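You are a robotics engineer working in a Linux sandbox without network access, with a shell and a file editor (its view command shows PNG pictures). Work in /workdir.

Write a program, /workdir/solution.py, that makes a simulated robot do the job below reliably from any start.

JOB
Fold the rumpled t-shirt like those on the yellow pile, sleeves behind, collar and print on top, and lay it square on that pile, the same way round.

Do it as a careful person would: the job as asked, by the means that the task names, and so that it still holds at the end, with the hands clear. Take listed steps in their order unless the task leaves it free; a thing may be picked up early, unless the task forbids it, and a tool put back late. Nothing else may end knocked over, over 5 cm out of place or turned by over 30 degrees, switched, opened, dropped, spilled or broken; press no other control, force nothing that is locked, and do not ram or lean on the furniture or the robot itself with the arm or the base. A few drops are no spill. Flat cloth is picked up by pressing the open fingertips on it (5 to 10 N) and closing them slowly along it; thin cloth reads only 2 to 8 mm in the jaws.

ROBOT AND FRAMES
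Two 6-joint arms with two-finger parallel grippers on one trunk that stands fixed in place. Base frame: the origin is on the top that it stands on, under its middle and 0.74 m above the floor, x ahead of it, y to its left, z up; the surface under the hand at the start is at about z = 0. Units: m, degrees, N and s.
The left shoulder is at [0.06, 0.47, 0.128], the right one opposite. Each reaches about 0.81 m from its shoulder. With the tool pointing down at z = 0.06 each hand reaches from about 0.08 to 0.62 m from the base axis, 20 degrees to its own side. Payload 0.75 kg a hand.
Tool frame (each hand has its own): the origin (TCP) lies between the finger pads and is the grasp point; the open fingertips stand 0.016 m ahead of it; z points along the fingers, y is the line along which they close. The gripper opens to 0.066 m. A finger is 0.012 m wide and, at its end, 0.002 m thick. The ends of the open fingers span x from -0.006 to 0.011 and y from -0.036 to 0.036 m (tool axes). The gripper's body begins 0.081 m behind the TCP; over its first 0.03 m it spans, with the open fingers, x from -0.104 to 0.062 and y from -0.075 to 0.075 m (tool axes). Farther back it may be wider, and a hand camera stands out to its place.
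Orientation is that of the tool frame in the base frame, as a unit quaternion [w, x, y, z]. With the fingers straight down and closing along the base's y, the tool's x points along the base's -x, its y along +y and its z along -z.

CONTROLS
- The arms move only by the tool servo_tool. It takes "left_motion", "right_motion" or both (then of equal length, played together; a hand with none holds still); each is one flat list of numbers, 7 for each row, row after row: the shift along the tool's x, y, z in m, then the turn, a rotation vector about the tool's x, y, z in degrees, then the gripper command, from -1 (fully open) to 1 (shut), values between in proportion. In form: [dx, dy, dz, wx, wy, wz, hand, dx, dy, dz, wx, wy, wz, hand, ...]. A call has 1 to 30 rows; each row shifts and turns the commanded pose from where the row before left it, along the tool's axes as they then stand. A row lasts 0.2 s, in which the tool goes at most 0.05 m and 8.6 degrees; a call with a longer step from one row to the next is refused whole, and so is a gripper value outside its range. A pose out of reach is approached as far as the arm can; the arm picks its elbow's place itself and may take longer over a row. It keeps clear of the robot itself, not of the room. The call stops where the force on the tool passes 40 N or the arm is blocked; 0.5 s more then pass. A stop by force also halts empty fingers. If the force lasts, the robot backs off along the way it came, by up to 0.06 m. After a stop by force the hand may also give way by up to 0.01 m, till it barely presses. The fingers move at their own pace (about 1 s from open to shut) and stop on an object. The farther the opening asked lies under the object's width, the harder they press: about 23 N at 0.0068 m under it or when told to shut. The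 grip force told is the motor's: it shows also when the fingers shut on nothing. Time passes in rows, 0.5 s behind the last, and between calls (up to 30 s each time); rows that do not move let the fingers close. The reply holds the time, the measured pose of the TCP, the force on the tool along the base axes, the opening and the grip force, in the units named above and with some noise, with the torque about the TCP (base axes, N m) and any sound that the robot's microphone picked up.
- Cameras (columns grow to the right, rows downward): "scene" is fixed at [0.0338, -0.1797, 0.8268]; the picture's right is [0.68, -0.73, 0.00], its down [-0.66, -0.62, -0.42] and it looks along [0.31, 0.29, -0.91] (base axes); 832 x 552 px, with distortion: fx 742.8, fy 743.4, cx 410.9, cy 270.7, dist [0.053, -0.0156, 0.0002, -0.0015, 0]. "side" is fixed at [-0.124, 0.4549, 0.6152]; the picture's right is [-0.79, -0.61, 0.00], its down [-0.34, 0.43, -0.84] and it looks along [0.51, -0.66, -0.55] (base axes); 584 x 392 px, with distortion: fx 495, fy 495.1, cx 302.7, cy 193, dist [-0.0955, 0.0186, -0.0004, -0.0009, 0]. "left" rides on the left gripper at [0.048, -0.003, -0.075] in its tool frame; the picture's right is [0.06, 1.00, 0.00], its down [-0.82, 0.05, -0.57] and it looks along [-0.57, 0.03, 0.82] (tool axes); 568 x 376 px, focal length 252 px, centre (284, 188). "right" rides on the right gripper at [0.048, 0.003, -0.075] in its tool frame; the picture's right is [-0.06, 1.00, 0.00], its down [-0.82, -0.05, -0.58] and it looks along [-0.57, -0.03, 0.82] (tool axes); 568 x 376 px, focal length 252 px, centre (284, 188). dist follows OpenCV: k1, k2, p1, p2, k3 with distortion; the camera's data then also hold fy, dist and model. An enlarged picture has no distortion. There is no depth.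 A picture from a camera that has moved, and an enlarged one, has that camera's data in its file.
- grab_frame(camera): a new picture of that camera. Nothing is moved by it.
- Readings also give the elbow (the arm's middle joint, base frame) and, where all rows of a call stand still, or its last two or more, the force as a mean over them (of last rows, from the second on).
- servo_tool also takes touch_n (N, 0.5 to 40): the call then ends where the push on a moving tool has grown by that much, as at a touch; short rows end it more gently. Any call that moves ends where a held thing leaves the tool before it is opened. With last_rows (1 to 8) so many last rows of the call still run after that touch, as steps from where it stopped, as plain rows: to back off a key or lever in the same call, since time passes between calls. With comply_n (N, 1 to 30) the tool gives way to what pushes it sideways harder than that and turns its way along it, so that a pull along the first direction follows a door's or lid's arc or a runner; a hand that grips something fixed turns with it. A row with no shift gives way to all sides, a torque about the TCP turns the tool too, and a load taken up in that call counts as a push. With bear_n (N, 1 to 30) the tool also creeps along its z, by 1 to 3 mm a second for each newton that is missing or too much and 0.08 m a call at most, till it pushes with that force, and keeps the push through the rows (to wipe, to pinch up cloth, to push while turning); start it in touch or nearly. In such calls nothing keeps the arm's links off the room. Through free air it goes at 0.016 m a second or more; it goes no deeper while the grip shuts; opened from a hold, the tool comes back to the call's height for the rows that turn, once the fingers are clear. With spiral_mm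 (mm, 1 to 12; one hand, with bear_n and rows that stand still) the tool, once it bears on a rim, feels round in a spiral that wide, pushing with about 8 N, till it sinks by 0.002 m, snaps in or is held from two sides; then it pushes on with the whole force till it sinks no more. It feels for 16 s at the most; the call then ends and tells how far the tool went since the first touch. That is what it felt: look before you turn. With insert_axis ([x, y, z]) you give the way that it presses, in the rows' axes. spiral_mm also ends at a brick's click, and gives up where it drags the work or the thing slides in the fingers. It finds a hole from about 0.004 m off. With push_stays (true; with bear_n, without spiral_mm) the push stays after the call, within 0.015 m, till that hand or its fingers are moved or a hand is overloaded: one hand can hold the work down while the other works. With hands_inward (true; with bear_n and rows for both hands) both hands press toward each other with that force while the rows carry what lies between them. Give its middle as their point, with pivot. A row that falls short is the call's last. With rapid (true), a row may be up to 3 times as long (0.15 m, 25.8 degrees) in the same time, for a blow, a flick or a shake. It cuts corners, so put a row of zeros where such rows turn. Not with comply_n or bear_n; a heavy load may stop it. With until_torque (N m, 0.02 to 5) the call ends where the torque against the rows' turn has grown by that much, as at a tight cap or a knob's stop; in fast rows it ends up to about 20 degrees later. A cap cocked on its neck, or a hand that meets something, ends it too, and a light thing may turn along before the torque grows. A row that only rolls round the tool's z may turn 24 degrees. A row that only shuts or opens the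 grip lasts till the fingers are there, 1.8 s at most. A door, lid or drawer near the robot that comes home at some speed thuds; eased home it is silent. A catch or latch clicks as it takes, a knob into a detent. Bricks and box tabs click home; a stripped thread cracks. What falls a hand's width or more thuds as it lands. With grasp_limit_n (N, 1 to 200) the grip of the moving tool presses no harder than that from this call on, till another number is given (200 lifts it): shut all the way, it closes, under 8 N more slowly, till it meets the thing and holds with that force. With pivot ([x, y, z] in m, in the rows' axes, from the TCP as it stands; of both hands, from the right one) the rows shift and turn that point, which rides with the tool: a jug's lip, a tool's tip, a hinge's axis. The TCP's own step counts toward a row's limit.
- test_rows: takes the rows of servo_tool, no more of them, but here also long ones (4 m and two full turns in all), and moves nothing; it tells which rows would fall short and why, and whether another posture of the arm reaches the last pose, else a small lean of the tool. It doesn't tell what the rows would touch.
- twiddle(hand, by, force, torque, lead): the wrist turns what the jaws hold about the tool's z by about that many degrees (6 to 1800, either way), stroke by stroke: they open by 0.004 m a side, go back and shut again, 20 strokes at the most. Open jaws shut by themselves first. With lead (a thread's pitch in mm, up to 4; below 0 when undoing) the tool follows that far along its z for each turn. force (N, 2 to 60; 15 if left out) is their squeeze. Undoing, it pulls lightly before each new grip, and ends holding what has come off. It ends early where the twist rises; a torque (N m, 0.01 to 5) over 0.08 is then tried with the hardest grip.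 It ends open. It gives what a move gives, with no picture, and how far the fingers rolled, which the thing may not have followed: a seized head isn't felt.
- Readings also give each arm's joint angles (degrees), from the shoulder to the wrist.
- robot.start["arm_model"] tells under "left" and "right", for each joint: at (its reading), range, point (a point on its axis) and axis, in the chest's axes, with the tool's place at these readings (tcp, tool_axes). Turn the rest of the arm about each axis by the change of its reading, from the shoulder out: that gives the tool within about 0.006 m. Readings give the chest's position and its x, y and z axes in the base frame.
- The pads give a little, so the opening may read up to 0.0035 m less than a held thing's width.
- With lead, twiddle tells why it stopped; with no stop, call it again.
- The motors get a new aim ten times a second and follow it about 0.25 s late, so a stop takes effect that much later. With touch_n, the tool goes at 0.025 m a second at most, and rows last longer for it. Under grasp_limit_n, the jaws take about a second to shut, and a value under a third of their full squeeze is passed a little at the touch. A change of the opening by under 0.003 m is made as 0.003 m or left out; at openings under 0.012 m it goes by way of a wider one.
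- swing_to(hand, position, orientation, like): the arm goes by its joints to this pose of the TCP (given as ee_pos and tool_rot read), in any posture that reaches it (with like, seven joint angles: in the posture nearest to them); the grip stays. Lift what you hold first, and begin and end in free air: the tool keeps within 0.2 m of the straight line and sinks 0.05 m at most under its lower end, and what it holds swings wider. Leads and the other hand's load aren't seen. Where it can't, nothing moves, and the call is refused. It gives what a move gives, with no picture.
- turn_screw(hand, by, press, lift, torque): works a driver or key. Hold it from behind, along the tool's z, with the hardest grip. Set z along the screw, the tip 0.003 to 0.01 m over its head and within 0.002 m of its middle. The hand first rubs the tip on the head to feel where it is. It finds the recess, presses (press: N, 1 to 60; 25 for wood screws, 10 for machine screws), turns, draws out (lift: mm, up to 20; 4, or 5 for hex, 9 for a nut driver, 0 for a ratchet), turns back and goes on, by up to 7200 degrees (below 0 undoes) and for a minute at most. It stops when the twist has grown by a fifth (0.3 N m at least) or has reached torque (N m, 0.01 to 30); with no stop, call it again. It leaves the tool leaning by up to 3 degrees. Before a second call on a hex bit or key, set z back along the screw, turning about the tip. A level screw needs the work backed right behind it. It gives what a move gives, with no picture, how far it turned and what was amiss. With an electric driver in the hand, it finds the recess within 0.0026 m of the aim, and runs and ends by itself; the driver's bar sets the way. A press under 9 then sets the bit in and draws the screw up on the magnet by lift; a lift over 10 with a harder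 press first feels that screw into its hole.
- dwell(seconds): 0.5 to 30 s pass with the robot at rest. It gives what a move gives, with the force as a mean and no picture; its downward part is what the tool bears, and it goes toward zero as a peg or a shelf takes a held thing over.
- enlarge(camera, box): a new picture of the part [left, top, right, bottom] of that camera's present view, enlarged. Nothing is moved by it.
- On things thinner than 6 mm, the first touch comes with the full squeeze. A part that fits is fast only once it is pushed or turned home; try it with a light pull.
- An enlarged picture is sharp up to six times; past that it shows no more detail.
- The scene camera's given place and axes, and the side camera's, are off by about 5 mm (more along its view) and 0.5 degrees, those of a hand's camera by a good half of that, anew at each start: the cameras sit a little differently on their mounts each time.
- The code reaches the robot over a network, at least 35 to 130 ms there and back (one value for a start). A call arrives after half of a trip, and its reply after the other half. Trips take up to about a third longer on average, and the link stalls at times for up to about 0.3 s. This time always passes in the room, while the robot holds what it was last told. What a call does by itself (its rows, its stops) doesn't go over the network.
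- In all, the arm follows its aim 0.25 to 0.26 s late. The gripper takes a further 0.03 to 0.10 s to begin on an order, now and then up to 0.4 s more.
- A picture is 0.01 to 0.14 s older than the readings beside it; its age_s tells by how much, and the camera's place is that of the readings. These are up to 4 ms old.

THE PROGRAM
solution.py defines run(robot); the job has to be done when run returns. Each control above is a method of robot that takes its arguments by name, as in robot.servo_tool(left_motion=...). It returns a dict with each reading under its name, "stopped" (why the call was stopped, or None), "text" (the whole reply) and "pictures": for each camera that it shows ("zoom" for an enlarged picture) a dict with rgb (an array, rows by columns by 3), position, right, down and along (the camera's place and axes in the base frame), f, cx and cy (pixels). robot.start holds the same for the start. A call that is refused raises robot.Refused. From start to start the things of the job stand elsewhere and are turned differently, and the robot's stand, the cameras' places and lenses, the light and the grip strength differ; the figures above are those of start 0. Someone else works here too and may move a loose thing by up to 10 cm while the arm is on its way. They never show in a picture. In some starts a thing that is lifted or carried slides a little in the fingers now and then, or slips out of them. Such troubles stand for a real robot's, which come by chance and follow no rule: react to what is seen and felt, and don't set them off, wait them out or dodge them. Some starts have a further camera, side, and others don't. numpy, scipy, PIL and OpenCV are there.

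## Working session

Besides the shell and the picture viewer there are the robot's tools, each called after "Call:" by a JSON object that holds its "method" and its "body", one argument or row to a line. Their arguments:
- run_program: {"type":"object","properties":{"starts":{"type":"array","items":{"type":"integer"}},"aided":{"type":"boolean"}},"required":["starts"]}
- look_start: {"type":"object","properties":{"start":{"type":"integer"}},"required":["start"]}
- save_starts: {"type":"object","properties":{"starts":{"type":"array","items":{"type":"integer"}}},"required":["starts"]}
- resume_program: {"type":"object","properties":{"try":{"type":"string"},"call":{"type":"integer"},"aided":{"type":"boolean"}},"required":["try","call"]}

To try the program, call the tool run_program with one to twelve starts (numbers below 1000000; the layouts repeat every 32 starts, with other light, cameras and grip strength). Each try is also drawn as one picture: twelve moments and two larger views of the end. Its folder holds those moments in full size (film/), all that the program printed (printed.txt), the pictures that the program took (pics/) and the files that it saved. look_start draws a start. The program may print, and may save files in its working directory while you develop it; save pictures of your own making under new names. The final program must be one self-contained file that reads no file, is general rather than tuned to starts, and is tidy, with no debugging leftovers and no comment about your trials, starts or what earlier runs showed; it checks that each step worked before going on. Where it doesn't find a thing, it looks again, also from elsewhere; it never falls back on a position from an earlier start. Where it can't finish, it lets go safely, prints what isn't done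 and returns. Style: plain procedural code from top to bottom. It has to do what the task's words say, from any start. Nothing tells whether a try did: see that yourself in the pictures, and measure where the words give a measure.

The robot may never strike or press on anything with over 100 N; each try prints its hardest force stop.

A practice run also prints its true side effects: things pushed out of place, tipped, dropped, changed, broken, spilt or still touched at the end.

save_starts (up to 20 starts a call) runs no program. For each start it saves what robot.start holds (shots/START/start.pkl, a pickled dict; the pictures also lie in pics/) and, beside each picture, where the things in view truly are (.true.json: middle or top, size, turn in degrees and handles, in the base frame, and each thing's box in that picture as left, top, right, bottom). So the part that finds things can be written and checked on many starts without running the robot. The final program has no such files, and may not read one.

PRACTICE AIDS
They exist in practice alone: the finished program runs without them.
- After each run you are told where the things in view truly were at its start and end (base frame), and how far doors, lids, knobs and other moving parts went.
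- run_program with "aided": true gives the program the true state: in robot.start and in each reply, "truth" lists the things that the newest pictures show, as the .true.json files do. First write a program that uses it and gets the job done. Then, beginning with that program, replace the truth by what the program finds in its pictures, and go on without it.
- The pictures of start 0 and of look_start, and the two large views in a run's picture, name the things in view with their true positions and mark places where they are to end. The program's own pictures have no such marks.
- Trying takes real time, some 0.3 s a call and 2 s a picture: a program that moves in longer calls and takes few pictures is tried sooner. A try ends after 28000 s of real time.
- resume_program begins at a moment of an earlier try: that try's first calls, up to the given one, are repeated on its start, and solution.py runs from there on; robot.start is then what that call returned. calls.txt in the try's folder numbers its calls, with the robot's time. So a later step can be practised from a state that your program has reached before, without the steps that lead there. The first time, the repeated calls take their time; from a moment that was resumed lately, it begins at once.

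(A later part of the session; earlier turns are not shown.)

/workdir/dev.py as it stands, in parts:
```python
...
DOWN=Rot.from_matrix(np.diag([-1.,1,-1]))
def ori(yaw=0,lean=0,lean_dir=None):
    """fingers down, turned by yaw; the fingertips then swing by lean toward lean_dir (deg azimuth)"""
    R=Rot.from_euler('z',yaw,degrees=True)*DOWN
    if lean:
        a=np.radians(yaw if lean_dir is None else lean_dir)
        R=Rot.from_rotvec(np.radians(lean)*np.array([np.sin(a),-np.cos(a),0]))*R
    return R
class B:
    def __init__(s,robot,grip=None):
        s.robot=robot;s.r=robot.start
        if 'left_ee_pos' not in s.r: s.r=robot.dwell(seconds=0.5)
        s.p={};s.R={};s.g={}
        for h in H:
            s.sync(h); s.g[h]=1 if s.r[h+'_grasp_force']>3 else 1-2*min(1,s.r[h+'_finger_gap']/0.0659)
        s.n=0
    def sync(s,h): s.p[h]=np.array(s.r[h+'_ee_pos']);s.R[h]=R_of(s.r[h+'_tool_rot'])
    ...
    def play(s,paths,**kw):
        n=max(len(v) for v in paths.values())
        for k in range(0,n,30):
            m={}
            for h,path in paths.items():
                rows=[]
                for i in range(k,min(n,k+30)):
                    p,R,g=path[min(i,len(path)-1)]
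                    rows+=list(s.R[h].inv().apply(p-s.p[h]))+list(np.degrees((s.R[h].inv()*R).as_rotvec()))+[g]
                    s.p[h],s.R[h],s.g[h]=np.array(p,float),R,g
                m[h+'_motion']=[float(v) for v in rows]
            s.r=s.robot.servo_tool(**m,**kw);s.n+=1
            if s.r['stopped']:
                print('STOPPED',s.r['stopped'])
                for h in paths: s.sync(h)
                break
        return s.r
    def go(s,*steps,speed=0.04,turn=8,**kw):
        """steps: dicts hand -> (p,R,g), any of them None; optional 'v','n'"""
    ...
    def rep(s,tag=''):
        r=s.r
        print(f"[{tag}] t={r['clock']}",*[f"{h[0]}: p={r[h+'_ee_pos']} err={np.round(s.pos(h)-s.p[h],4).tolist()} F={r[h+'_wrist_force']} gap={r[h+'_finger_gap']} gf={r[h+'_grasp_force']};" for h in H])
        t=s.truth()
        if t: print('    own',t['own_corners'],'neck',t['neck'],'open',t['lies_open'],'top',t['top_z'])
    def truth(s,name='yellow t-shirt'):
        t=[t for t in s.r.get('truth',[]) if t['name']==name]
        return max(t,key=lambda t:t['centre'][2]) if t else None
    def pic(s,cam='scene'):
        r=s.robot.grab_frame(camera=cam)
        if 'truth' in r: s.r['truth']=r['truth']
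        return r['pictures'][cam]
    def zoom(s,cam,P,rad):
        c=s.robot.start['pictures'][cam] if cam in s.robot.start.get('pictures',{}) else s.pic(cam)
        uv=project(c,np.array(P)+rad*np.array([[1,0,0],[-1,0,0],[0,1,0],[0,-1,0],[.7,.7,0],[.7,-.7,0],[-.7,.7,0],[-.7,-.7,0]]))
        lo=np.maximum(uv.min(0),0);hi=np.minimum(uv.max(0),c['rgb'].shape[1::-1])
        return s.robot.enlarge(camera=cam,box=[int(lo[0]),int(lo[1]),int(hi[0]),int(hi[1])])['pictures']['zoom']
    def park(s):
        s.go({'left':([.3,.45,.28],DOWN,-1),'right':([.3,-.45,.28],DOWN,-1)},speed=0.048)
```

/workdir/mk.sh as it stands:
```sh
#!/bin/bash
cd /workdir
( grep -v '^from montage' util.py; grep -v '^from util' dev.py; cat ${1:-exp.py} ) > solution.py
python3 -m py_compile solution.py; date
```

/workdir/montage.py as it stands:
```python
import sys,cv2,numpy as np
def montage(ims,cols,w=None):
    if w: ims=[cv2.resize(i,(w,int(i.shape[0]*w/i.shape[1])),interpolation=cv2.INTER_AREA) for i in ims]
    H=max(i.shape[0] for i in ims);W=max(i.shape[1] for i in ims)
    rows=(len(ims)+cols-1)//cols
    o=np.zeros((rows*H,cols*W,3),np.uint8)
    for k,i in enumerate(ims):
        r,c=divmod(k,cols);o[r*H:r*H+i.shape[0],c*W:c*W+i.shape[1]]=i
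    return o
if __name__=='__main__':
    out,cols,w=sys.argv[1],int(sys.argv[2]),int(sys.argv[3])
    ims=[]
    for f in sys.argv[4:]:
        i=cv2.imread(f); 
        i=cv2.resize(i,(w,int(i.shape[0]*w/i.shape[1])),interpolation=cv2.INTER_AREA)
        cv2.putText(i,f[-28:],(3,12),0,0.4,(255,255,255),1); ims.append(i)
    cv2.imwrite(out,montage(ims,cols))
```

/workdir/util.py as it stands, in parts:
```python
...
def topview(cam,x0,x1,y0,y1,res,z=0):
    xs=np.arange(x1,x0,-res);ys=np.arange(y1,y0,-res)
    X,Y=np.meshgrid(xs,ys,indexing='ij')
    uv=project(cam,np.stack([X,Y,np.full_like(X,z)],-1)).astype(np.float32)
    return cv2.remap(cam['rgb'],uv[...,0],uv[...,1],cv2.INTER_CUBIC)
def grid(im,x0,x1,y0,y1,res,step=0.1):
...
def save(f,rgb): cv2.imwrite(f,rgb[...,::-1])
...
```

Call:
{"method": "run_program", "body": {
  "starts": [12,2,13,19],
  "aided": true
}}

```text
start 12: the program ran to its end; ended at 17 s after 14 calls; force stops 0; side effects: none; picture: runs/008_start12/film.png
truly, at the start (base frame, m): yellow t-shirt middle [0.236, 0.052, 0.023], its own corners (two of the hem, then the upper outer ends) [[0.325, 0.034, 0.002], [0.285, 0.116, 0.015], [0.22, 0.155, 0.011], [0.227, -0.055, 0.001]], the middle of its top edge [0.151, 0.126, 0.015], 24% lying open; folded white t-shirt middle [0.323, 0.457, 0.071], turned -91.0 degrees; folded white t-shirt middle [0.323, 0.454, 0.05], turned -90.0 degrees; folded yellow t-shirt middle [0.303, -0.365, 0.051], turned -90.0 degrees; folded white t-shirt middle [0.322, 0.449, 0.03], turned -89.0 degrees; folded white t-shirt middle [0.327, 0.456, 0.01], turned -91.0 degrees; folded yellow t-shirt middle [0.303, -0.371, 0.03], turned -89.0 degrees; folded yellow t-shirt middle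 [0.308, -0.365, 0.01], turned -91.0 degrees
truly, at the end (base frame, m): yellow t-shirt middle [0.18, 0.07, 0.016], its own corners (two of the hem, then the upper outer ends) [[0.209, -0.071, 0.002], [0.183, 0.186, 0.001], [0.161, 0.288, 0.005], [0.143, -0.142, 0.001]], the middle of its top edge [0.084, 0.08, 0.002], 44% lying open; folded white t-shirt middle [0.323, 0.457, 0.071], turned -91.0 degrees; folded yellow t-shirt middle [0.303, -0.365, 0.051], turned -90.0 degrees; folded white t-shirt middle [0.323, 0.454, 0.05], turned -90.0 degrees; folded yellow t-shirt middle [0.303, -0.371, 0.03], turned -89.0 degrees; folded white t-shirt middle [0.322, 0.449, 0.03], turned -89.0 degrees; folded yellow t-shirt middle [0.308, -0.365, 0.01], turned -91.0 degrees; folded white t-shirt middle [0.327, 0.456, 0.01], turned -91.0 degrees; caddy cross wall middle [0.455, -0.763, 0.037], turned 0.0 degrees; marker plate middle [0.335, -0.79, 0.008], turned -90.0 degrees
] neck [0.151, 0.126, 0.015] open 0.24 top 0.06
[low] t=2.8 l: p=[0.2217, 0.1516, 0.0305] err=[0.0017, -0.0034, 0.0085] F=[1.7, -4.1, 5.9] gap=0.0499 gf=0.2; r: p=[0.2511, -0.0558, 0.0309] err=[0.004, 0.0015, 0.0089] F=[1.8, 3.0, 6.2] gap=0.0499 gf=0.1;
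    own [[0.325, 0.035, 0.002], [0.286, 0.117, 0.011], [0.222, 0.159, 0.001], [0.227, -0.055, 0.001]] neck [0.153, 0.128, 0.014] open 0.24 top 0.057
[shut] t=6.9 l: p=[0.2236, 0.1487, 0.0171] err=[0.0036, -0.0063, -0.0049] F=[1.1, -2.7, 13.0] gap=0.0022 gf=32.7; r: p=[0.25, -0.0523, 0.0156] err=[0.0029, 0.005, -0.0064] F=[-1.0, 0.7, 11.2] gap=0.0019 gf=21.5;
    own [[0.326, 0.035, 0.002], [0.288, 0.117, 0.006], [0.225, 0.153, 0.001], [0.23, -0.061, 0.001]] neck [0.156, 0.131, 0.011] open 0.24 top 0.058
[lift] t=8.1 l: p=[0.2204, 0.1549, 0.0951] err=[-0.0032, 0.0062, -0.022] F=[-1.0, 0.4, -8.9] gap=0.0022 gf=32.7; r: p=[0.2483, -0.0578, 0.0867] err=[-0.0017, -0.0055, -0.0289] F=[-0.5, -0.5, -7.3] gap=0.0018 gf=21.1;
    own [[0.327, 0.033, 0.002], [0.287, 0.119, 0.002], [0.219, 0.159, 0.08], [0.24, -0.07, 0.051]] neck [0.15, 0.112, 0.016] open 0.25 top 0.091
STOPPED stopped in row 11 (left hand): the arm was blocked (upper arm on something outside); the commanded pose is now the measured one
[lift] t=11.0 l: p=[0.1936, 0.2659, 0.3654] err=[0.0, 0.0, 0.0] F=[5.7, 7.3, -0.2] gap=0.0022 gf=33.0; r: p=[0.1878, -0.1257, 0.3581] err=[0.0, 0.0, 0.0] F=[-6.1, -10.5, -13.7] gap=0.0018 gf=21.4;
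    own [[0.176, -0.08, 0.066], [0.17, 0.202, 0.067], [0.189, 0.261, 0.353], [0.175, -0.129, 0.32]] neck [0.124, 0.092, 0.246] open 0.25 top 0.363
STOPPED stopped in row 3 (left hand): the arm was blocked (upper arm on something outside); the commanded pose is now the measured one
[laid] t=12.0 l: p=[0.1904, 0.2629, 0.348] err=[0.0, 0.0, 0.0] F=[0.5, 1.2, -7.7] gap=0.0022 gf=32.8; r: p=[0.1854, -0.1267, 0.3466] err=[0.0, 0.0, 0.0] F=[-5.5, -10.1, -10.9] gap=0.0018 gf=21.4;
    own [[0.181, -0.088, 0.053], [0.167, 0.196, 0.05], [0.185, 0.259, 0.336], [0.173, -0.132, 0.308]] neck [0.104, 0.082, 0.233] open 0.27 top 0.347
[end] t=16.9 l: p=[0.3039, 0.4501, 0.293] err=[0.0039, 0.0001, 0.013] F=[0.2, -1.5, 6.9] gap=0.0658 gf=0.1; r: p=[0.3051, -0.4486, 0.2742] err=[0.0051, 0.0014, -0.0058] F=[2.7, 1.9, 5.1] gap=0.0658 gf=0.1;
    own [[0.209, -0.071, 0.002], [0.183, 0.186, 0.001], [0.161, 0.288, 0.005], [0.143, -0.142, 0.001]] neck [0.084, 0.08, 0.002] open 0.44 top 0.052
real 1798403018.2330856 1798403078.347892 60.11480712890625

start 2: the program ran to its end; ended at 23 s after 14 calls; force stops 0; side effects: none; picture: runs/008_start2/film.png
truly, at the start (base frame, m): yellow t-shirt middle [0.337, 0.16, 0.023], its own corners (two of the hem, then the upper outer ends) [[0.423, 0.192, 0.002], [0.345, 0.24, 0.015], [0.27, 0.24, 0.011], [0.386, 0.064, 0.001]], the middle of its top edge [0.226, 0.179, 0.015], 24% lying open; folded white t-shirt middle [0.323, 0.557, 0.071], turned -91.0 degrees; caddy cross wall middle [0.455, -0.663, 0.037], turned 0.0 degrees; folded white t-shirt middle [0.324, 0.554, 0.05], turned -90.0 degrees; folded yellow t-shirt middle [0.303, -0.265, 0.051], turned -90.0 degrees; folded white t-shirt middle [0.322,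 0.549, 0.03], turned -89.0 degrees; folded yellow t-shirt middle [0.303, -0.271, 0.03], turned -89.0 degrees; caddy cross wall middle [0.455, -0.701, 0.037], turned 0.0 degrees; folded yellow t-shirt middle [0.308, -0.266, 0.01], turned -91.0 degrees; marker plate middle [0.335, -0.69, 0.008], turned -90.0 degrees; folded white t-shirt middle [0.328, 0.555, 0.01], turned -91.0 degrees; cross wall holder middle [0.455, -0.72, 0.008], turned -90.0 degrees; pink memo block middle [0.245, -0.73, 0.039], turned -90.0 degrees
truly, at the end (base frame, m): yellow t-shirt middle [0.337, 0.16, 0.023], its own corners (two of the hem, then the upper outer ends) [[0.423, 0.192, 0.002], [0.345, 0.24, 0.015], [0.265, 0.239, 0.006], [0.386, 0.064, 0.001]], the middle of its top edge [0.226, 0.179, 0.015], 24% lying open; folded white t-shirt middle [0.323, 0.557, 0.071], turned -91.0 degrees; folded white t-shirt middle [0.324, 0.554, 0.05], turned -90.0 degrees; folded white t-shirt middle [0.322, 0.549, 0.03], turned -89.0 degrees; folded white t-shirt middle [0.328, 0.555, 0.01], turned -91.0 degrees; folded yellow t-shirt middle [0.303, -0.265, 0.051], turned -90.0 degrees; folded yellow t-shirt middle [0.303, -0.271, 0.03], turned -89.0 degrees; folded yellow t-shirt middle [0.308, -0.266, 0.01], turned -91.0 degrees; caddy cross wall middle [0.455, -0.663, 0.037], turned 0.0 degrees; marker plate middle [0.335, -0.69, 0.008], turned -90.0 degrees; pink memo block middle [0.245, -0.73, 0.039], turned -90.0 degrees; caddy cross wall middle [0.455, -0.701, 0.037], turned 0.0 degrees; cross wall holder middle [0.455, -0.72, 0.008], turned -90.0 degrees
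81, 0.0172] F=[0.6, 0.5, 4.9] gap=0.0499 gf=0.1; r: p=[0.4031, -0.004, 0.1054] err=[-0.0013, -0.0765, 0.0154] F=[-6.1, -7.6, 0.0] gap=0.0499 gf=0.1;
    own [[0.423, 0.192, 0.002], [0.345, 0.24, 0.015], [0.27, 0.24, 0.011], [0.386, 0.064, 0.001]] neck [0.226, 0.179, 0.015] open 0.24 top 0.06
[low] t=4.7 l: p=[0.2796, 0.2551, 0.0395] err=[0.0096, 0.0151, 0.0175] F=[2.4, -2.1, 6.5] gap=0.0499 gf=0.1; r: p=[0.4006, -0.0079, 0.0187] err=[-0.0038, -0.0804, -0.0033] F=[17.2, 23.2, 0.4] gap=0.0499 gf=0.0;
    own [[0.423, 0.192, 0.002], [0.345, 0.241, 0.015], [0.266, 0.24, 0.008], [0.386, 0.064, 0.001]] neck [0.226, 0.179, 0.015] open 0.24 top 0.059
[shut] t=8.4 l: p=[0.2793, 0.2547, 0.0164] err=[0.0093, 0.0147, -0.0056] F=[2.2, -3.5, 13.8] gap=0.0 gf=20.6; r: p=[0.3958, -0.0018, 0.0154] err=[-0.0086, -0.0743, -0.0066] F=[9.4, 21.5, 12.9] gap=0.0 gf=20.8;
    own [[0.423, 0.192, 0.002], [0.345, 0.24, 0.015], [0.266, 0.235, 0.002], [0.386, 0.064, 0.001]] neck [0.226, 0.179, 0.015] open 0.24 top 0.059
[lift] t=9.6 l: p=[0.2754, 0.2579, 0.1013] err=[-0.0039, 0.0032, -0.0151] F=[0.1, 0.4, -7.1] gap=0.0 gf=21.1; r: p=[0.401, -0.0061, 0.1133] err=[0.0052, -0.0043, -0.0021] F=[-9.2, -13.1, -1.0] gap=0.0 gf=20.8;
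    own [[0.423, 0.192, 0.002], [0.345, 0.24, 0.015], [0.265, 0.239, 0.006], [0.386, 0.064, 0.001]] neck [0.226, 0.179, 0.015] open 0.24 top 0.059
[lift] t=13.1 l: p=[0.1624, 0.2868, 0.3904] err=[0.0024, -0.0032, -0.0096] F=[-1.5, -2.4, -6.8] gap=0.0 gf=21.1; r: p=[0.1646, -0.1497, 0.3913] err=[0.0046, 0.0003, -0.0087] F=[6.0, 11.4, 13.6] gap=0.0 gf=20.8;
    own [[0.423, 0.192, 0.002], [0.345, 0.24, 0.015], [0.265, 0.239, 0.006], [0.386, 0.064, 0.001]] neck [0.226, 0.179, 0.015] open 0.24 top 0.059
[laid] t=17.2 l: p=[0.4533, 0.2917, 0.0355] err=[-0.0067, 0.0017, -0.0045] F=[-12.2, 3.3, 1.8] gap=0.0 gf=21.3; r: p=[0.4615, -0.1559, 0.0395] err=[0.0015, -0.0059, -0.0005] F=[-15.0, -9.0, 0.0] gap=0.0 gf=21.2;
    own [[0.423, 0.192, 0.002], [0.345, 0.24, 0.015], [0.265, 0.239, 0.006], [0.386, 0.064, 0.001]] neck [0.226, 0.179, 0.015] open 0.24 top 0.059
[end] t=22.3 l: p=[0.3014, 0.4487, 0.2707] err=[0.0014, -0.0013, -0.0093] F=[3.1, -1.8, -2.9] gap=0.066 gf=0.0; r: p=[0.3021, -0.4503, 0.2739] err=[0.0021, -0.0003, -0.0061] F=[10.5, 0.4, 6.4] gap=0.066 gf=0.1;
    own [[0.423, 0.192, 0.002], [0.345, 0.24, 0.015], [0.265, 0.239, 0.006], [0.386, 0.064, 0.001]] neck [0.226, 0.179, 0.015] open 0.24 top 0.059
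real 1798403018.1914868 1798403052.944883 34.75339651107788

start 13: the program ran to its end; ended at 18 s after 14 calls; force stops 0; side effects: none; picture: runs/008_start13/film.png
truly, at the start (base frame, m): yellow t-shirt middle [0.321, 0.117, 0.023], its own corners (two of the hem, then the upper outer ends) [[0.394, 0.172, 0.002], [0.306, 0.197, 0.015], [0.234, 0.175, 0.011], [0.394, 0.039, 0.001]], the middle of its top edge [0.209, 0.105, 0.015], 24% lying open; folded white t-shirt middle [0.323, 0.507, 0.071], turned -91.0 degrees; folded white t-shirt middle [0.323, 0.504, 0.05], turned -90.0 degrees; folded white t-shirt middle [0.322, 0.499, 0.03], turned -89.0 degrees; folded yellow t-shirt middle [0.303, -0.315, 0.051], turned -90.0 degrees; folded white t-shirt middle [0.327, 0.506, 0.01], turned -91.0 degrees; folded yellow t-shirt middle [0.303, -0.321, 0.03], turned -89.0 degrees; folded yellow t-shirt middle [0.308, -0.315, 0.01], turned -91.0 degrees
truly, at the end (base frame, m): yellow t-shirt middle [0.321, 0.117, 0.023], its own corners (two of the hem, then the upper outer ends) [[0.394, 0.172, 0.002], [0.306, 0.197, 0.015], [0.234, 0.175, 0.011], [0.394, 0.039, 0.001]], the middle of its top edge [0.209, 0.105, 0.015], 24% lying open; folded white t-shirt middle [0.323, 0.507, 0.071], turned -91.0 degrees; folded white t-shirt middle [0.323, 0.504, 0.05], turned -90.0 degrees; folded white t-shirt middle [0.322, 0.499, 0.03], turned -89.0 degrees; folded yellow t-shirt middle [0.303, -0.315, 0.051], turned -90.0 degrees; folded white t-shirt middle [0.327, 0.506, 0.01], turned -91.0 degrees; folded yellow t-shirt middle [0.303, -0.321, 0.03], turned -89.0 degrees; folded yellow t-shirt middle [0.308, -0.315, 0.01],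 turned -91.0 degrees; caddy cross wall middle [0.455, -0.713, 0.037], turned 0.0 degrees; marker plate middle [0.335, -0.74, 0.008], turned -90.0 degrees; caddy cross wall middle [0.455, -0.751, 0.037], turned 0.0 degrees; cross wall holder middle [0.455, -0.77, 0.008], turned -90.0 degrees
8, 0.0597, 0.0722] F=[7.2, -7.6, 3.9] gap=0.0499 gf=0.1; r: p=[0.3793, -0.0121, 0.1597] err=[-0.0299, -0.0644, 0.0697] F=[-7.0, -11.9, -1.7] gap=0.0499 gf=0.0;
    own [[0.394, 0.172, 0.002], [0.306, 0.197, 0.015], [0.234, 0.175, 0.011], [0.394, 0.039, 0.001]] neck [0.209, 0.105, 0.015] open 0.24 top 0.06
[low] t=2.7 l: p=[0.2976, 0.2332, 0.1019] err=[0.0636, 0.0582, 0.0799] F=[0.5, -1.3, 5.7] gap=0.0499 gf=0.1; r: p=[0.379, -0.0127, 0.0825] err=[-0.0302, -0.065, 0.0605] F=[8.0, 10.5, 2.9] gap=0.0499 gf=0.0;
    own [[0.394, 0.172, 0.002], [0.306, 0.197, 0.015], [0.234, 0.175, 0.011], [0.394, 0.039, 0.001]] neck [0.209, 0.105, 0.015] open 0.24 top 0.06
[shut] t=5.7 l: p=[0.2977, 0.2332, 0.083] err=[0.0637, 0.0582, 0.061] F=[2.0, -1.2, 5.6] gap=0.0 gf=24.9; r: p=[0.3798, -0.0117, 0.0636] err=[-0.0294, -0.064, 0.0416] F=[9.4, 13.3, 3.4] gap=0.0 gf=24.5;
    own [[0.394, 0.172, 0.002], [0.306, 0.197, 0.015], [0.234, 0.175, 0.011], [0.394, 0.039, 0.001]] neck [0.209, 0.105, 0.015] open 0.24 top 0.06
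[lift] t=6.9 l: p=[0.2962, 0.2351, 0.1687] err=[-0.0015, 0.0019, -0.0143] F=[0.6, 0.5, -8.0] gap=0.0 gf=24.4; r: p=[0.3785, -0.0127, 0.1585] err=[-0.0013, -0.001, -0.0051] F=[-9.5, -13.4, -4.0] gap=0.0 gf=24.1;
    own [[0.394, 0.172, 0.002], [0.306, 0.197, 0.015], [0.234, 0.175, 0.011], [0.394, 0.039, 0.001]] neck [0.209, 0.105, 0.015] open 0.24 top 0.06
[lift] t=9.9 l: p=[0.1622, 0.2886, 0.3947] err=[0.0022, -0.0014, -0.0053] F=[1.6, -4.6, 0.3] gap=0.0 gf=24.5; r: p=[0.1594, -0.1513, 0.3934] err=[-0.0006, -0.0013, -0.0066] F=[6.4, 11.0, 12.9] gap=0.0 gf=24.4;
    own [[0.394, 0.172, 0.002], [0.306, 0.197, 0.015], [0.234, 0.175, 0.011], [0.394, 0.039, 0.001]] neck [0.209, 0.105, 0.015] open 0.24 top 0.06
[laid] t=13.7 l: p=[0.4528, 0.29, 0.0351] err=[-0.0072, -0.0, -0.0049] F=[-11.2, 2.4, 1.7] gap=0.0 gf=24.4; r: p=[0.4542, -0.1511, 0.0404] err=[-0.0058, -0.0011, 0.0004] F=[-14.1, -8.0, -0.1] gap=0.0 gf=24.4;
    own [[0.394, 0.172, 0.002], [0.306, 0.197, 0.015], [0.234, 0.175, 0.011], [0.394, 0.039, 0.001]] neck [0.209, 0.105, 0.015] open 0.24 top 0.06
[end] t=18.2 l: p=[0.3017, 0.4489, 0.2719] err=[0.0017, -0.0011, -0.0081] F=[3.7, -1.1, -3.7] gap=0.0658 gf=0.1; r: p=[0.3011, -0.451, 0.2708] err=[0.0011, -0.001, -0.0092] F=[10.1, 2.2, 3.5] gap=0.066 gf=0.1;
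    own [[0.394, 0.172, 0.002], [0.306, 0.197, 0.015], [0.234, 0.175, 0.011], [0.394, 0.039, 0.001]] neck [0.209, 0.105, 0.015] open 0.24 top 0.06
real 1798403018.2137017 1798403038.7886016 20.57490038871765

start 19: the program ran to its end; ended at 29 s after 14 calls; force stops 0; side effects: none; picture: runs/008_start19/film.png
truly, at the start (base frame, m): yellow t-shirt middle [0.227, 0.099, 0.023], its own corners (two of the hem, then the upper outer ends) [[0.303, 0.15, 0.002], [0.216, 0.179, 0.015], [0.143, 0.161, 0.011], [0.297, 0.017, 0.001]], the middle of its top edge [0.115, 0.091, 0.015], 23% lying open; folded white t-shirt middle [0.273, 0.507, 0.071], turned -91.0 degrees; folded white t-shirt middle [0.274, 0.504, 0.05], turned -90.0 degrees; folded yellow t-shirt middle [0.253, -0.315, 0.051], turned -90.0 degrees; folded white t-shirt middle [0.272, 0.499, 0.03], turned -89.0 degrees; folded yellow t-shirt middle [0.253, -0.321, 0.03], turned -89.0 degrees; folded white t-shirt middle [0.278, 0.505, 0.01], turned -91.0 degrees; folded yellow t-shirt middle [0.258, -0.316, 0.01], turned -91.0 degrees; caddy cross wall middle [0.405, -0.713, 0.037], turned 0.0 degrees; caddy cross wall middle [0.405, -0.751, 0.037], turned 0.0 degrees; marker plate middle [0.285, -0.74, 0.008], turned -90.0 degrees; cross wall holder middle [0.405, -0.77, 0.008], turned -90.0 degrees; pink memo block middle [0.195, -0.78, 0.039], turned -90.0 degrees
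truly, at the end (base frame, m): yellow t-shirt middle [0.142, 0.061, 0.02], its own corners (two of the hem, then the upper outer ends) [[0.146, -0.074, 0.002], [0.138, 0.183, 0.002], [0.151, 0.264, 0.001], [0.135, -0.141, 0.009]], the middle of its top edge [0.122, 0.071, 0.002], 31% lying open; folded white t-shirt middle [0.273, 0.507, 0.071], turned -91.0 degrees; folded white t-shirt middle [0.274, 0.504, 0.05], turned -90.0 degrees; folded white t-shirt middle [0.272, 0.499, 0.03], turned -89.0 degrees; folded yellow t-shirt middle [0.253, -0.315, 0.051], turned -90.0 degrees; folded white t-shirt middle [0.278, 0.505, 0.01], turned -91.0 degrees; folded yellow t-shirt middle [0.253, -0.321, 0.03], turned -89.0 degrees; folded yellow t-shirt middle [0.258, -0.316, 0.01], turned -91.0 degrees; caddy cross wall middle [0.405, -0.713, 0.037], turned 0.0 degrees; marker plate middle [0.285, -0.74, 0.008], turned -90.0 degrees; caddy cross wall middle [0.405, -0.751, 0.037], turned 0.0 degrees; pink memo block middle [0.195, -0.78, 0.039], turned -90.0 degrees; cross wall holder middle [0.405, -0.77, 0.008], turned -90.0 degrees
-9.8, -20.3, -3.7] gap=0.0499 gf=0.1;
    own [[0.303, 0.15, 0.002], [0.216, 0.179, 0.015], [0.143, 0.161, 0.011], [0.297, 0.017, 0.001]] neck [0.115, 0.091, 0.015] open 0.23 top 0.06
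[low] t=4.6 l: p=[0.1452, 0.16, 0.0288] err=[0.0022, -0.001, 0.0068] F=[1.0, -0.1, 5.5] gap=0.0499 gf=0.0; r: p=[0.3172, 0.0278, 0.0247] err=[0.0043, -0.0018, 0.0027] F=[2.3, 3.2, 5.7] gap=0.0499 gf=0.1;
    own [[0.303, 0.15, 0.002], [0.215, 0.18, 0.01], [0.138, 0.167, 0.001], [0.297, 0.018, 0.001]] neck [0.115, 0.095, 0.013] open 0.24 top 0.056
[shut] t=17.6 l: p=[0.1464, 0.158, 0.0217] err=[0.0034, -0.003, -0.0003] F=[1.4, 1.3, 9.0] gap=0.0086 gf=3.4; r: p=[0.3139, 0.0313, 0.0149] err=[0.001, 0.0017, -0.0071] F=[-0.7, 2.8, 10.1] gap=0.0024 gf=9.1;
    own [[0.303, 0.151, 0.002], [0.213, 0.182, 0.002], [0.144, 0.165, 0.001], [0.305, 0.015, 0.0]] neck [0.112, 0.098, 0.01] open 0.25 top 0.057
[lift] t=18.8 l: p=[0.1443, 0.1621, 0.1027] err=[-0.0021, 0.0041, -0.019] F=[-1.5, -2.1, -7.9] gap=0.0034 gf=20.4; r: p=[0.3137, 0.025, 0.0827] err=[-0.0002, -0.0063, -0.0322] F=[-1.5, -0.4, -5.9] gap=0.0019 gf=8.6;
    own [[0.303, 0.151, 0.002], [0.214, 0.181, 0.002], [0.141, 0.167, 0.08], [0.309, 0.01, 0.061]] neck [0.117, 0.087, 0.014] open 0.26 top 0.101
[lift] t=22.5 l: p=[0.165, 0.2838, 0.3924] err=[0.005, -0.0062, -0.0076] F=[3.0, -5.7, 3.0] gap=0.0034 gf=19.7; r: p=[0.1657, -0.1463, 0.392] err=[0.0057, 0.0037, -0.008] F=[5.8, 9.8, 11.5] gap=0.0019 gf=8.4;
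    own [[0.119, -0.07, 0.116], [0.131, 0.203, 0.107], [0.169, 0.27, 0.375], [0.152, -0.142, 0.373]] neck [0.14, 0.087, 0.302] open 0.16 top 0.395
STOPPED stopped in row 4 (left hand): the arm was blocked (upper arm on something outside); the commanded pose is now the measured one
[laid] t=24.1 l: p=[0.1584, 0.2848, 0.3256] err=[0.0, 0.0, 0.0] F=[2.0, 2.8, -7.3] gap=0.0034 gf=19.7; r: p=[0.1578, -0.1476, 0.3279] err=[0.0, 0.0, 0.0] F=[-2.6, -6.9, -7.7] gap=0.0019 gf=8.5;
    own [[0.148, -0.082, 0.046], [0.151, 0.204, 0.038], [0.163, 0.272, 0.308], [0.144, -0.141, 0.31]] neck [0.135, 0.087, 0.234] open 0.16 top 0.327
[end] t=28.6 l: p=[0.299, 0.4483, 0.2839] err=[-0.001, -0.0017, 0.0039] F=[-0.5, -0.9, 4.9] gap=0.066 gf=0.1; r: p=[0.2977, -0.4454, 0.287] err=[-0.0023, 0.0046, 0.007] F=[-0.4, 0.8, 6.0] gap=0.066 gf=0.1;
    own [[0.146, -0.074, 0.002], [0.138, 0.183, 0.002], [0.151, 0.264, 0.001], [0.135, -0.141, 0.009]] neck [0.122, 0.071, 0.002] open 0.31 top 0.051
real 1798403020.1272182 1798403125.0229144 104.89569735527039
```

```bash
cd /workdir; grep real runs/*/printed.txt | tail -4
```

```text
runs/008_start12/printed.txt:real 1798403018.2330856 1798403078.347892 60.11480712890625
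runs/008_start13/printed.txt:real 1798403018.2137017 1798403038.7886016 20.57490038871765
runs/008_start19/printed.txt:real 1798403020.1272182 1798403125.0229144 104.89569735527039
runs/008_start2/printed.txt:real 1798403018.1914868 1798403052.944883 34.75339651107788
```

```bash
cd /workdir; head -4 runs/008_start13/printed.txt | cut -c1-300; head -4 runs/008_start2/printed.txt | cut -c1-300; cat runs/008_start19/calls.txt; python3 montage.py v/a.png 3 600 runs/008_start12/pics/0[01][1-9]*.png runs/008_start19/pics/0[2][0-9]*.png
```

```text
[] t=0.0 l: p=[0.3738, 0.308, 0.2558] err=[0.0, 0.0, 0.0] F=[0.4, -0.8, -0.1] gap=0.066 gf=0.0; r: p=[0.3466, -0.0745, 0.2272] err=[0.0, 0.0, 0.0] F=[-1.3, -0.9, -0.4] gap=0.066 gf=0.1;
    own [[0.394, 0.172, 0.002], [0.306, 0.197, 0.015], [0.234, 0.175, 0.011], [0.394, 0.039, 0.001]] neck [0.209, 0.105, 0.015] open 0.24 top 0.06
[above] t=1.6 l: p=[0.2988, 0.2347, 0.1622] err=[0.0648, 0.0597, 0.0722] F=[7.2, -7.6, 3.9] gap=0.0499 gf=0.1; r: p=[0.3793, -0.0121, 0.1597] err=[-0.0299, -0.0644, 0.0697] F=[-7.0, -11.9, -1.7] gap=0.0499 gf=0.0;
    own [[0.394, 0.172, 0.002], [0.306, 0.197, 0.015], [0.234, 0.175, 0.011], [0.394, 0.039, 0.001]] neck [0.209, 0.105, 0.015] open 0.24 top 0.06
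[] t=0.0 l: p=[0.3659, 0.464, 0.2934] err=[0.0, 0.0, 0.0] F=[0.4, 0.1, -0.7] gap=0.066 gf=0.2; r: p=[0.3955, -0.47, 0.2045] err=[0.0, 0.0, 0.0] F=[-0.3, -0.4, 0.5] gap=0.066 gf=0.0;
    own [[0.423, 0.192, 0.002], [0.345, 0.24, 0.015], [0.27, 0.24, 0.011], [0.386, 0.064, 0.001]] neck [0.226, 0.179, 0.015] open 0.24 top 0.06
[above] t=3.5 l: p=[0.2786, 0.2581, 0.1072] err=[0.0086, 0.0181, 0.0172] F=[0.6, 0.5, 4.9] gap=0.0499 gf=0.1; r: p=[0.4031, -0.004, 0.1054] err=[-0.0013, -0.0765, 0.0154] F=[-6.1, -7.6, 0.0] gap=0.0499 gf=0.1;
    own [[0.423, 0.192, 0.002], [0.345, 0.24, 0.015], [0.27, 0.24, 0.011], [0.386, 0.064, 0.001]] neck [0.226, 0.179, 0.015] open 0.24 top 0.06
1 3.4 s servo_tool
2 4.6 s servo_tool
3 17.6 s servo_tool
4 18.8 s servo_tool
5 18.9 s grab_frame
6 22.5 s servo_tool
7 22.6 s grab_frame
8 22.7 s grab_frame
9 24.1 s servo_tool
10 24.2 s grab_frame
11 26.4 s servo_tool
12 28.6 s servo_tool
13 28.7 s grab_frame
14 28.8 s enlarge[ WARN:0@0.122] global loadsave.cpp:275 findDecoder imread_('runs/008_start19/pics/0[2][0-9]*.png'): can't open/read file: check file path/integrity
Traceback (most recent call last):
  File "/workdir/montage.py", line 15, in <module>
    i=cv2.resize(i,(w,int(i.shape[0]*w/i.shape[1])),interpolation=cv2.INTER_AREA)
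                          ^^^^^^^
AttributeError: 'NoneType' object has no attribute 'shape'
```

View /workdir/v/a.png

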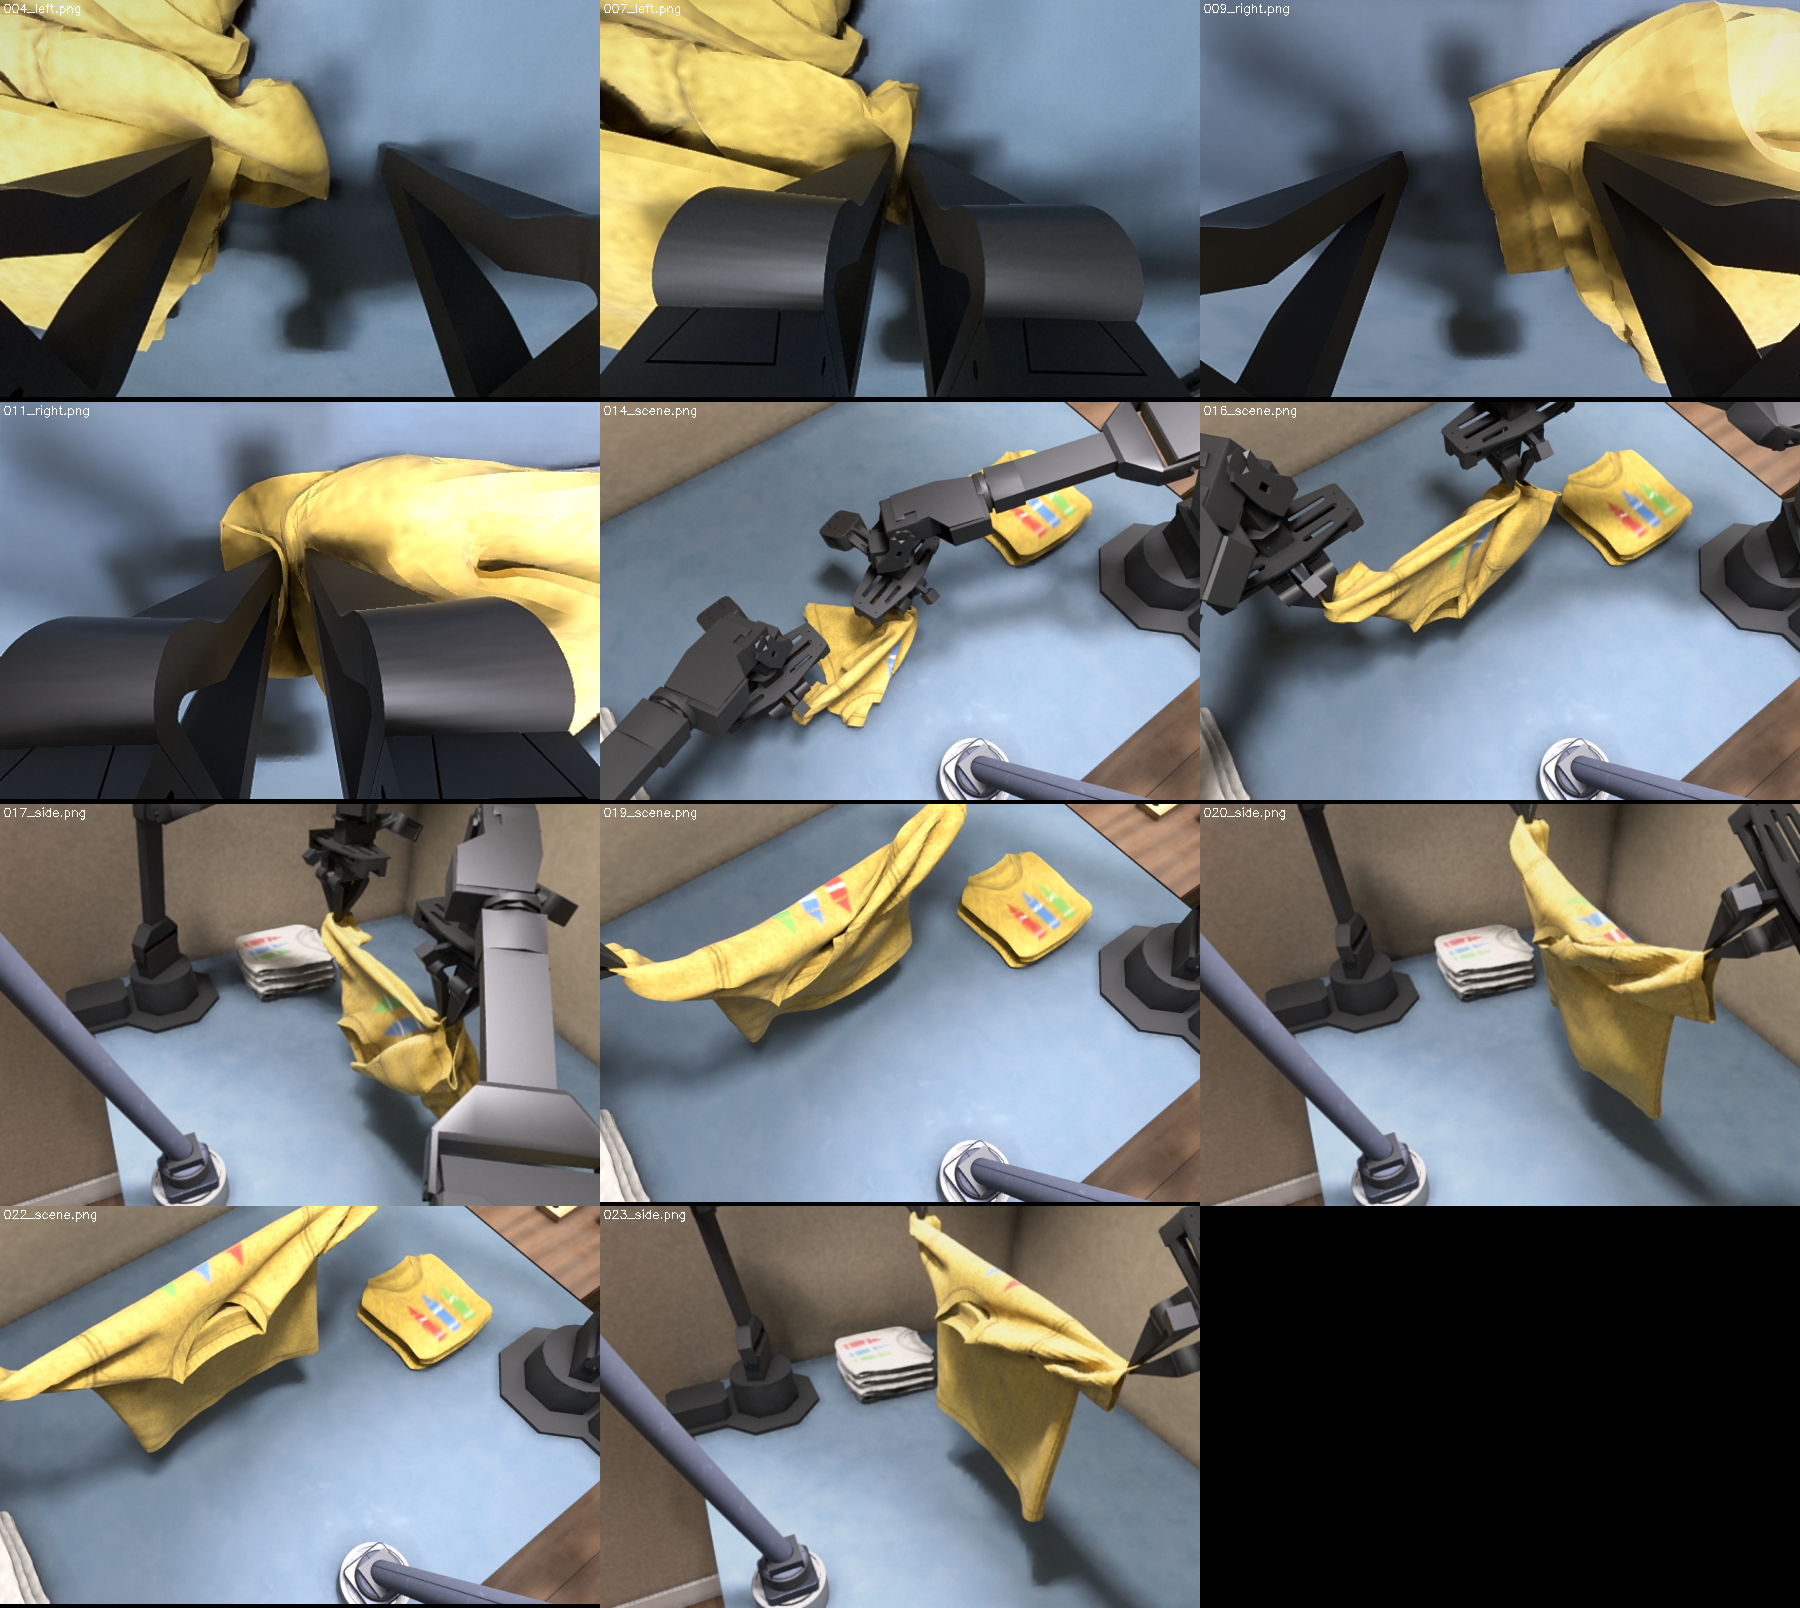

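```bash
cd /workdir; python3 - <<'E'
s=open('dev.py').read()
s=s.replace("class B:","""SH={'left':np.array([.06,.47,.128]),'right':np.array([.06,-.47,.128])}
def wrist(h,p,R): return np.linalg.norm(np.array(p)-0.2*R.apply([0,0,1])-SH[h])
def az(v): return np.degrees(np.arctan2(v[1],v[0]))
def uv(a): return np.array([np.cos(np.radians(a)),np.sin(np.radians(a)),0])
def fit(h,p,yaw,flat=True,lim=0.575):
    \"\"\"tool down with yaw (closing along yaw+90), leaned as little as the reach needs\"\"\"
    rad=az(np.array(p)-SH[h])
    d=(yaw if np.cos(np.radians(rad-yaw))>0 else yaw+180) if flat else rad
    for l in range(0,46 if flat else 90):
        R=ori(yaw,l,d)
        if wrist(h,p,R)<=lim: return R
    if flat: log('cannot keep flat',h,p,yaw); return fit(h,p,yaw,False)
    log('OUT OF REACH',h,p); return ori(yaw,70,d)
def log(*a):
    with open('log.txt','a') as f: print(*a,file=f)
class B:""")
s=s.replace("print(f\"[{tag}]","log(f\"[{tag} #{s.n}]").replace("if t: print('    own'","if t: log('    own'")
s=s.replace("""            if s.r['stopped']:
                print('STOPPED',s.r['stopped'])""","""            first=s.r['text'].split('\\n')[0]
            if not first.startswith('clock'): log('NOTE',s.r['text'].split('clock')[0][:300])
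            if s.r['stopped']:
                print('STOPPED',s.r['stopped']);log('STOPPED',s.r['stopped'])""")
s=s.replace("r=s.robot.grab_frame(camera=cam)","r=s.robot.grab_frame(camera=cam);s.n+=1")
s=s.replace("        return s.robot.enlarge(","        s.n+=1\n        return s.robot.enlarge(")
s=s.replace("""        s.go({'left':([.3,.45,.28],DOWN,-1),'right':([.3,-.45,.28],DOWN,-1)},speed=0.048)""","""        s.go({'left':([.33,.42,.26],DOWN,-1),'right':([.33,-.42,.26],DOWN,-1)},speed=0.048)
    def pinch(s,tg,g0=-0.5,n=5,zc=-0.004,above=0.08):
        s.go({h:([*p[:2],above],R,g0) for h,(p,R) in tg.items()},{**{h:([*p[:2],zc],) for h,(p,R) in tg.items()},'v':0.025},{**{h:() for h in tg},'n':1},speed=0.048); s.rep('low')
        s.go({**{h:(None,None,1) for h in tg},'n':n,'ramp':1},{**{h:() for h in tg},'n':1}); s.rep('shut')
    def release(s,hs=H,g=-0.3,up=0.08,back=None):
        s.go({h:(None,None,g) for h in hs},{**{h:(s.p[h]+[0,0,up]+(back[h] if back else 0),) for h in hs},'v':0.03})
    def look(s,tag='',z=True):
        s.park();c=s.pic();s.rep(tag)
        bx=(0.0,0.68,-0.5,0.42,0.001)
        save(f'top_{s.n:03d}_{tag}.png',grid(topview(c,*bx),*bx))""")
open('dev.py','w').write(s)
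E
cat > exp.py <<'E'
def two(x,yc,w,z,yaw=0,lim=0.575):
    o={}
    for h,sg in (('left',1),('right',-1)):
        p=np.array([x,yc+sg*w,z]); o[h]=(p,fit(h,p,yaw,False,lim))
    return o
def cuffs(b):
    t=b.truth(); b.rep()
    o=np.array(t['own_corners'])
    d=o[2]-o[3]; a=az(d)-90
    Rz=Rot.from_euler('z',a,degrees=True)
    pl=o[2]+Rz.apply([0,0.0,0]);pr=o[3]+Rz.apply([0.022,0.0,0])
    Rl=fit('left',[*pl[:2],.08],a);Rr=fit('right',[*pr[:2],.08],a+20)
    b.pinch({'left':(pl,Rl),'right':(pr,Rr)})
    b.go({h:([*b.p[h][:2],0.1],) for h in H},two(.3,.04,.15,.28),two(.3,.04,.215,.34),speed=0.04);b.rep('lift');b.pic();b.pic('side')
def run(robot):
    T=time.time()
    b=B(robot); c=b.truth()['centre']
    V={(0.236,0.052):1,(0.337,0.16):2,(0.321,0.117):1,(0.227,0.099):2,(0.276,0.049):3,(0.261,0.073):4}[tuple(c[:2])]
    cuffs(b);yc=.04
    if V in (1,3):
        b.go(two(.16,yc,.215,.31),two(.17,yc,.215,.24),two(.3,yc,.215,.13),two(.42,yc,.215,.05),two(.48,yc,.215,.025),speed=0.04);b.rep('laid')
        b.release();b.look('a')
        o=np.array(b.truth()['own_corners'])
    if V in (2,4):
        b.go(two(.46,yc,.215,.31),two(.45,yc,.215,.24),two(.32,yc,.215,.13),two(.2,yc,.215,.05),two(.17,yc,.215,.025),speed=0.04);b.rep('laid')
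        b.release();b.look('a')
    if V in (2,3,4):
        o=np.array(b.truth()['own_corners'])
        sg=-1 if V==3 else 1
        pl=o[1]+[-0.012*sg,-0.008,0];pr=o[0]+[-0.012*sg,0.008,0]
        b.pinch({'left':(pl,fit('left',[*pl[:2],.08],0)),'right':(pr,fit('right',[*pr[:2],.08],0))},g0=-0.3)
        b.go({h:([*b.p[h][:2],0.08],) for h in H},two(.35,yc,.135,.3),two(.35,yc,.14,.48),speed=0.04);b.rep('lift');b.pic();b.pic('side')
        if V==3:
            b.go(two(.16,yc,.14,.44),two(.17,yc,.14,.36),two(.35,yc,.14,.16),two(.48,yc,.14,.05),two(.52,yc,.14,.025),speed=0.04)
        else:
            b.go(two(.5,yc,.14,.44),two(.49,yc,.14,.36),two(.31,yc,.14,.16),two(.18,yc,.14,.05),two(.14,yc,.14,.025),speed=0.04)
        b.rep('laid');b.release();b.look('b')
    print('real',time.time()-T)
E
./mk.sh
```

```text
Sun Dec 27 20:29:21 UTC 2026
```

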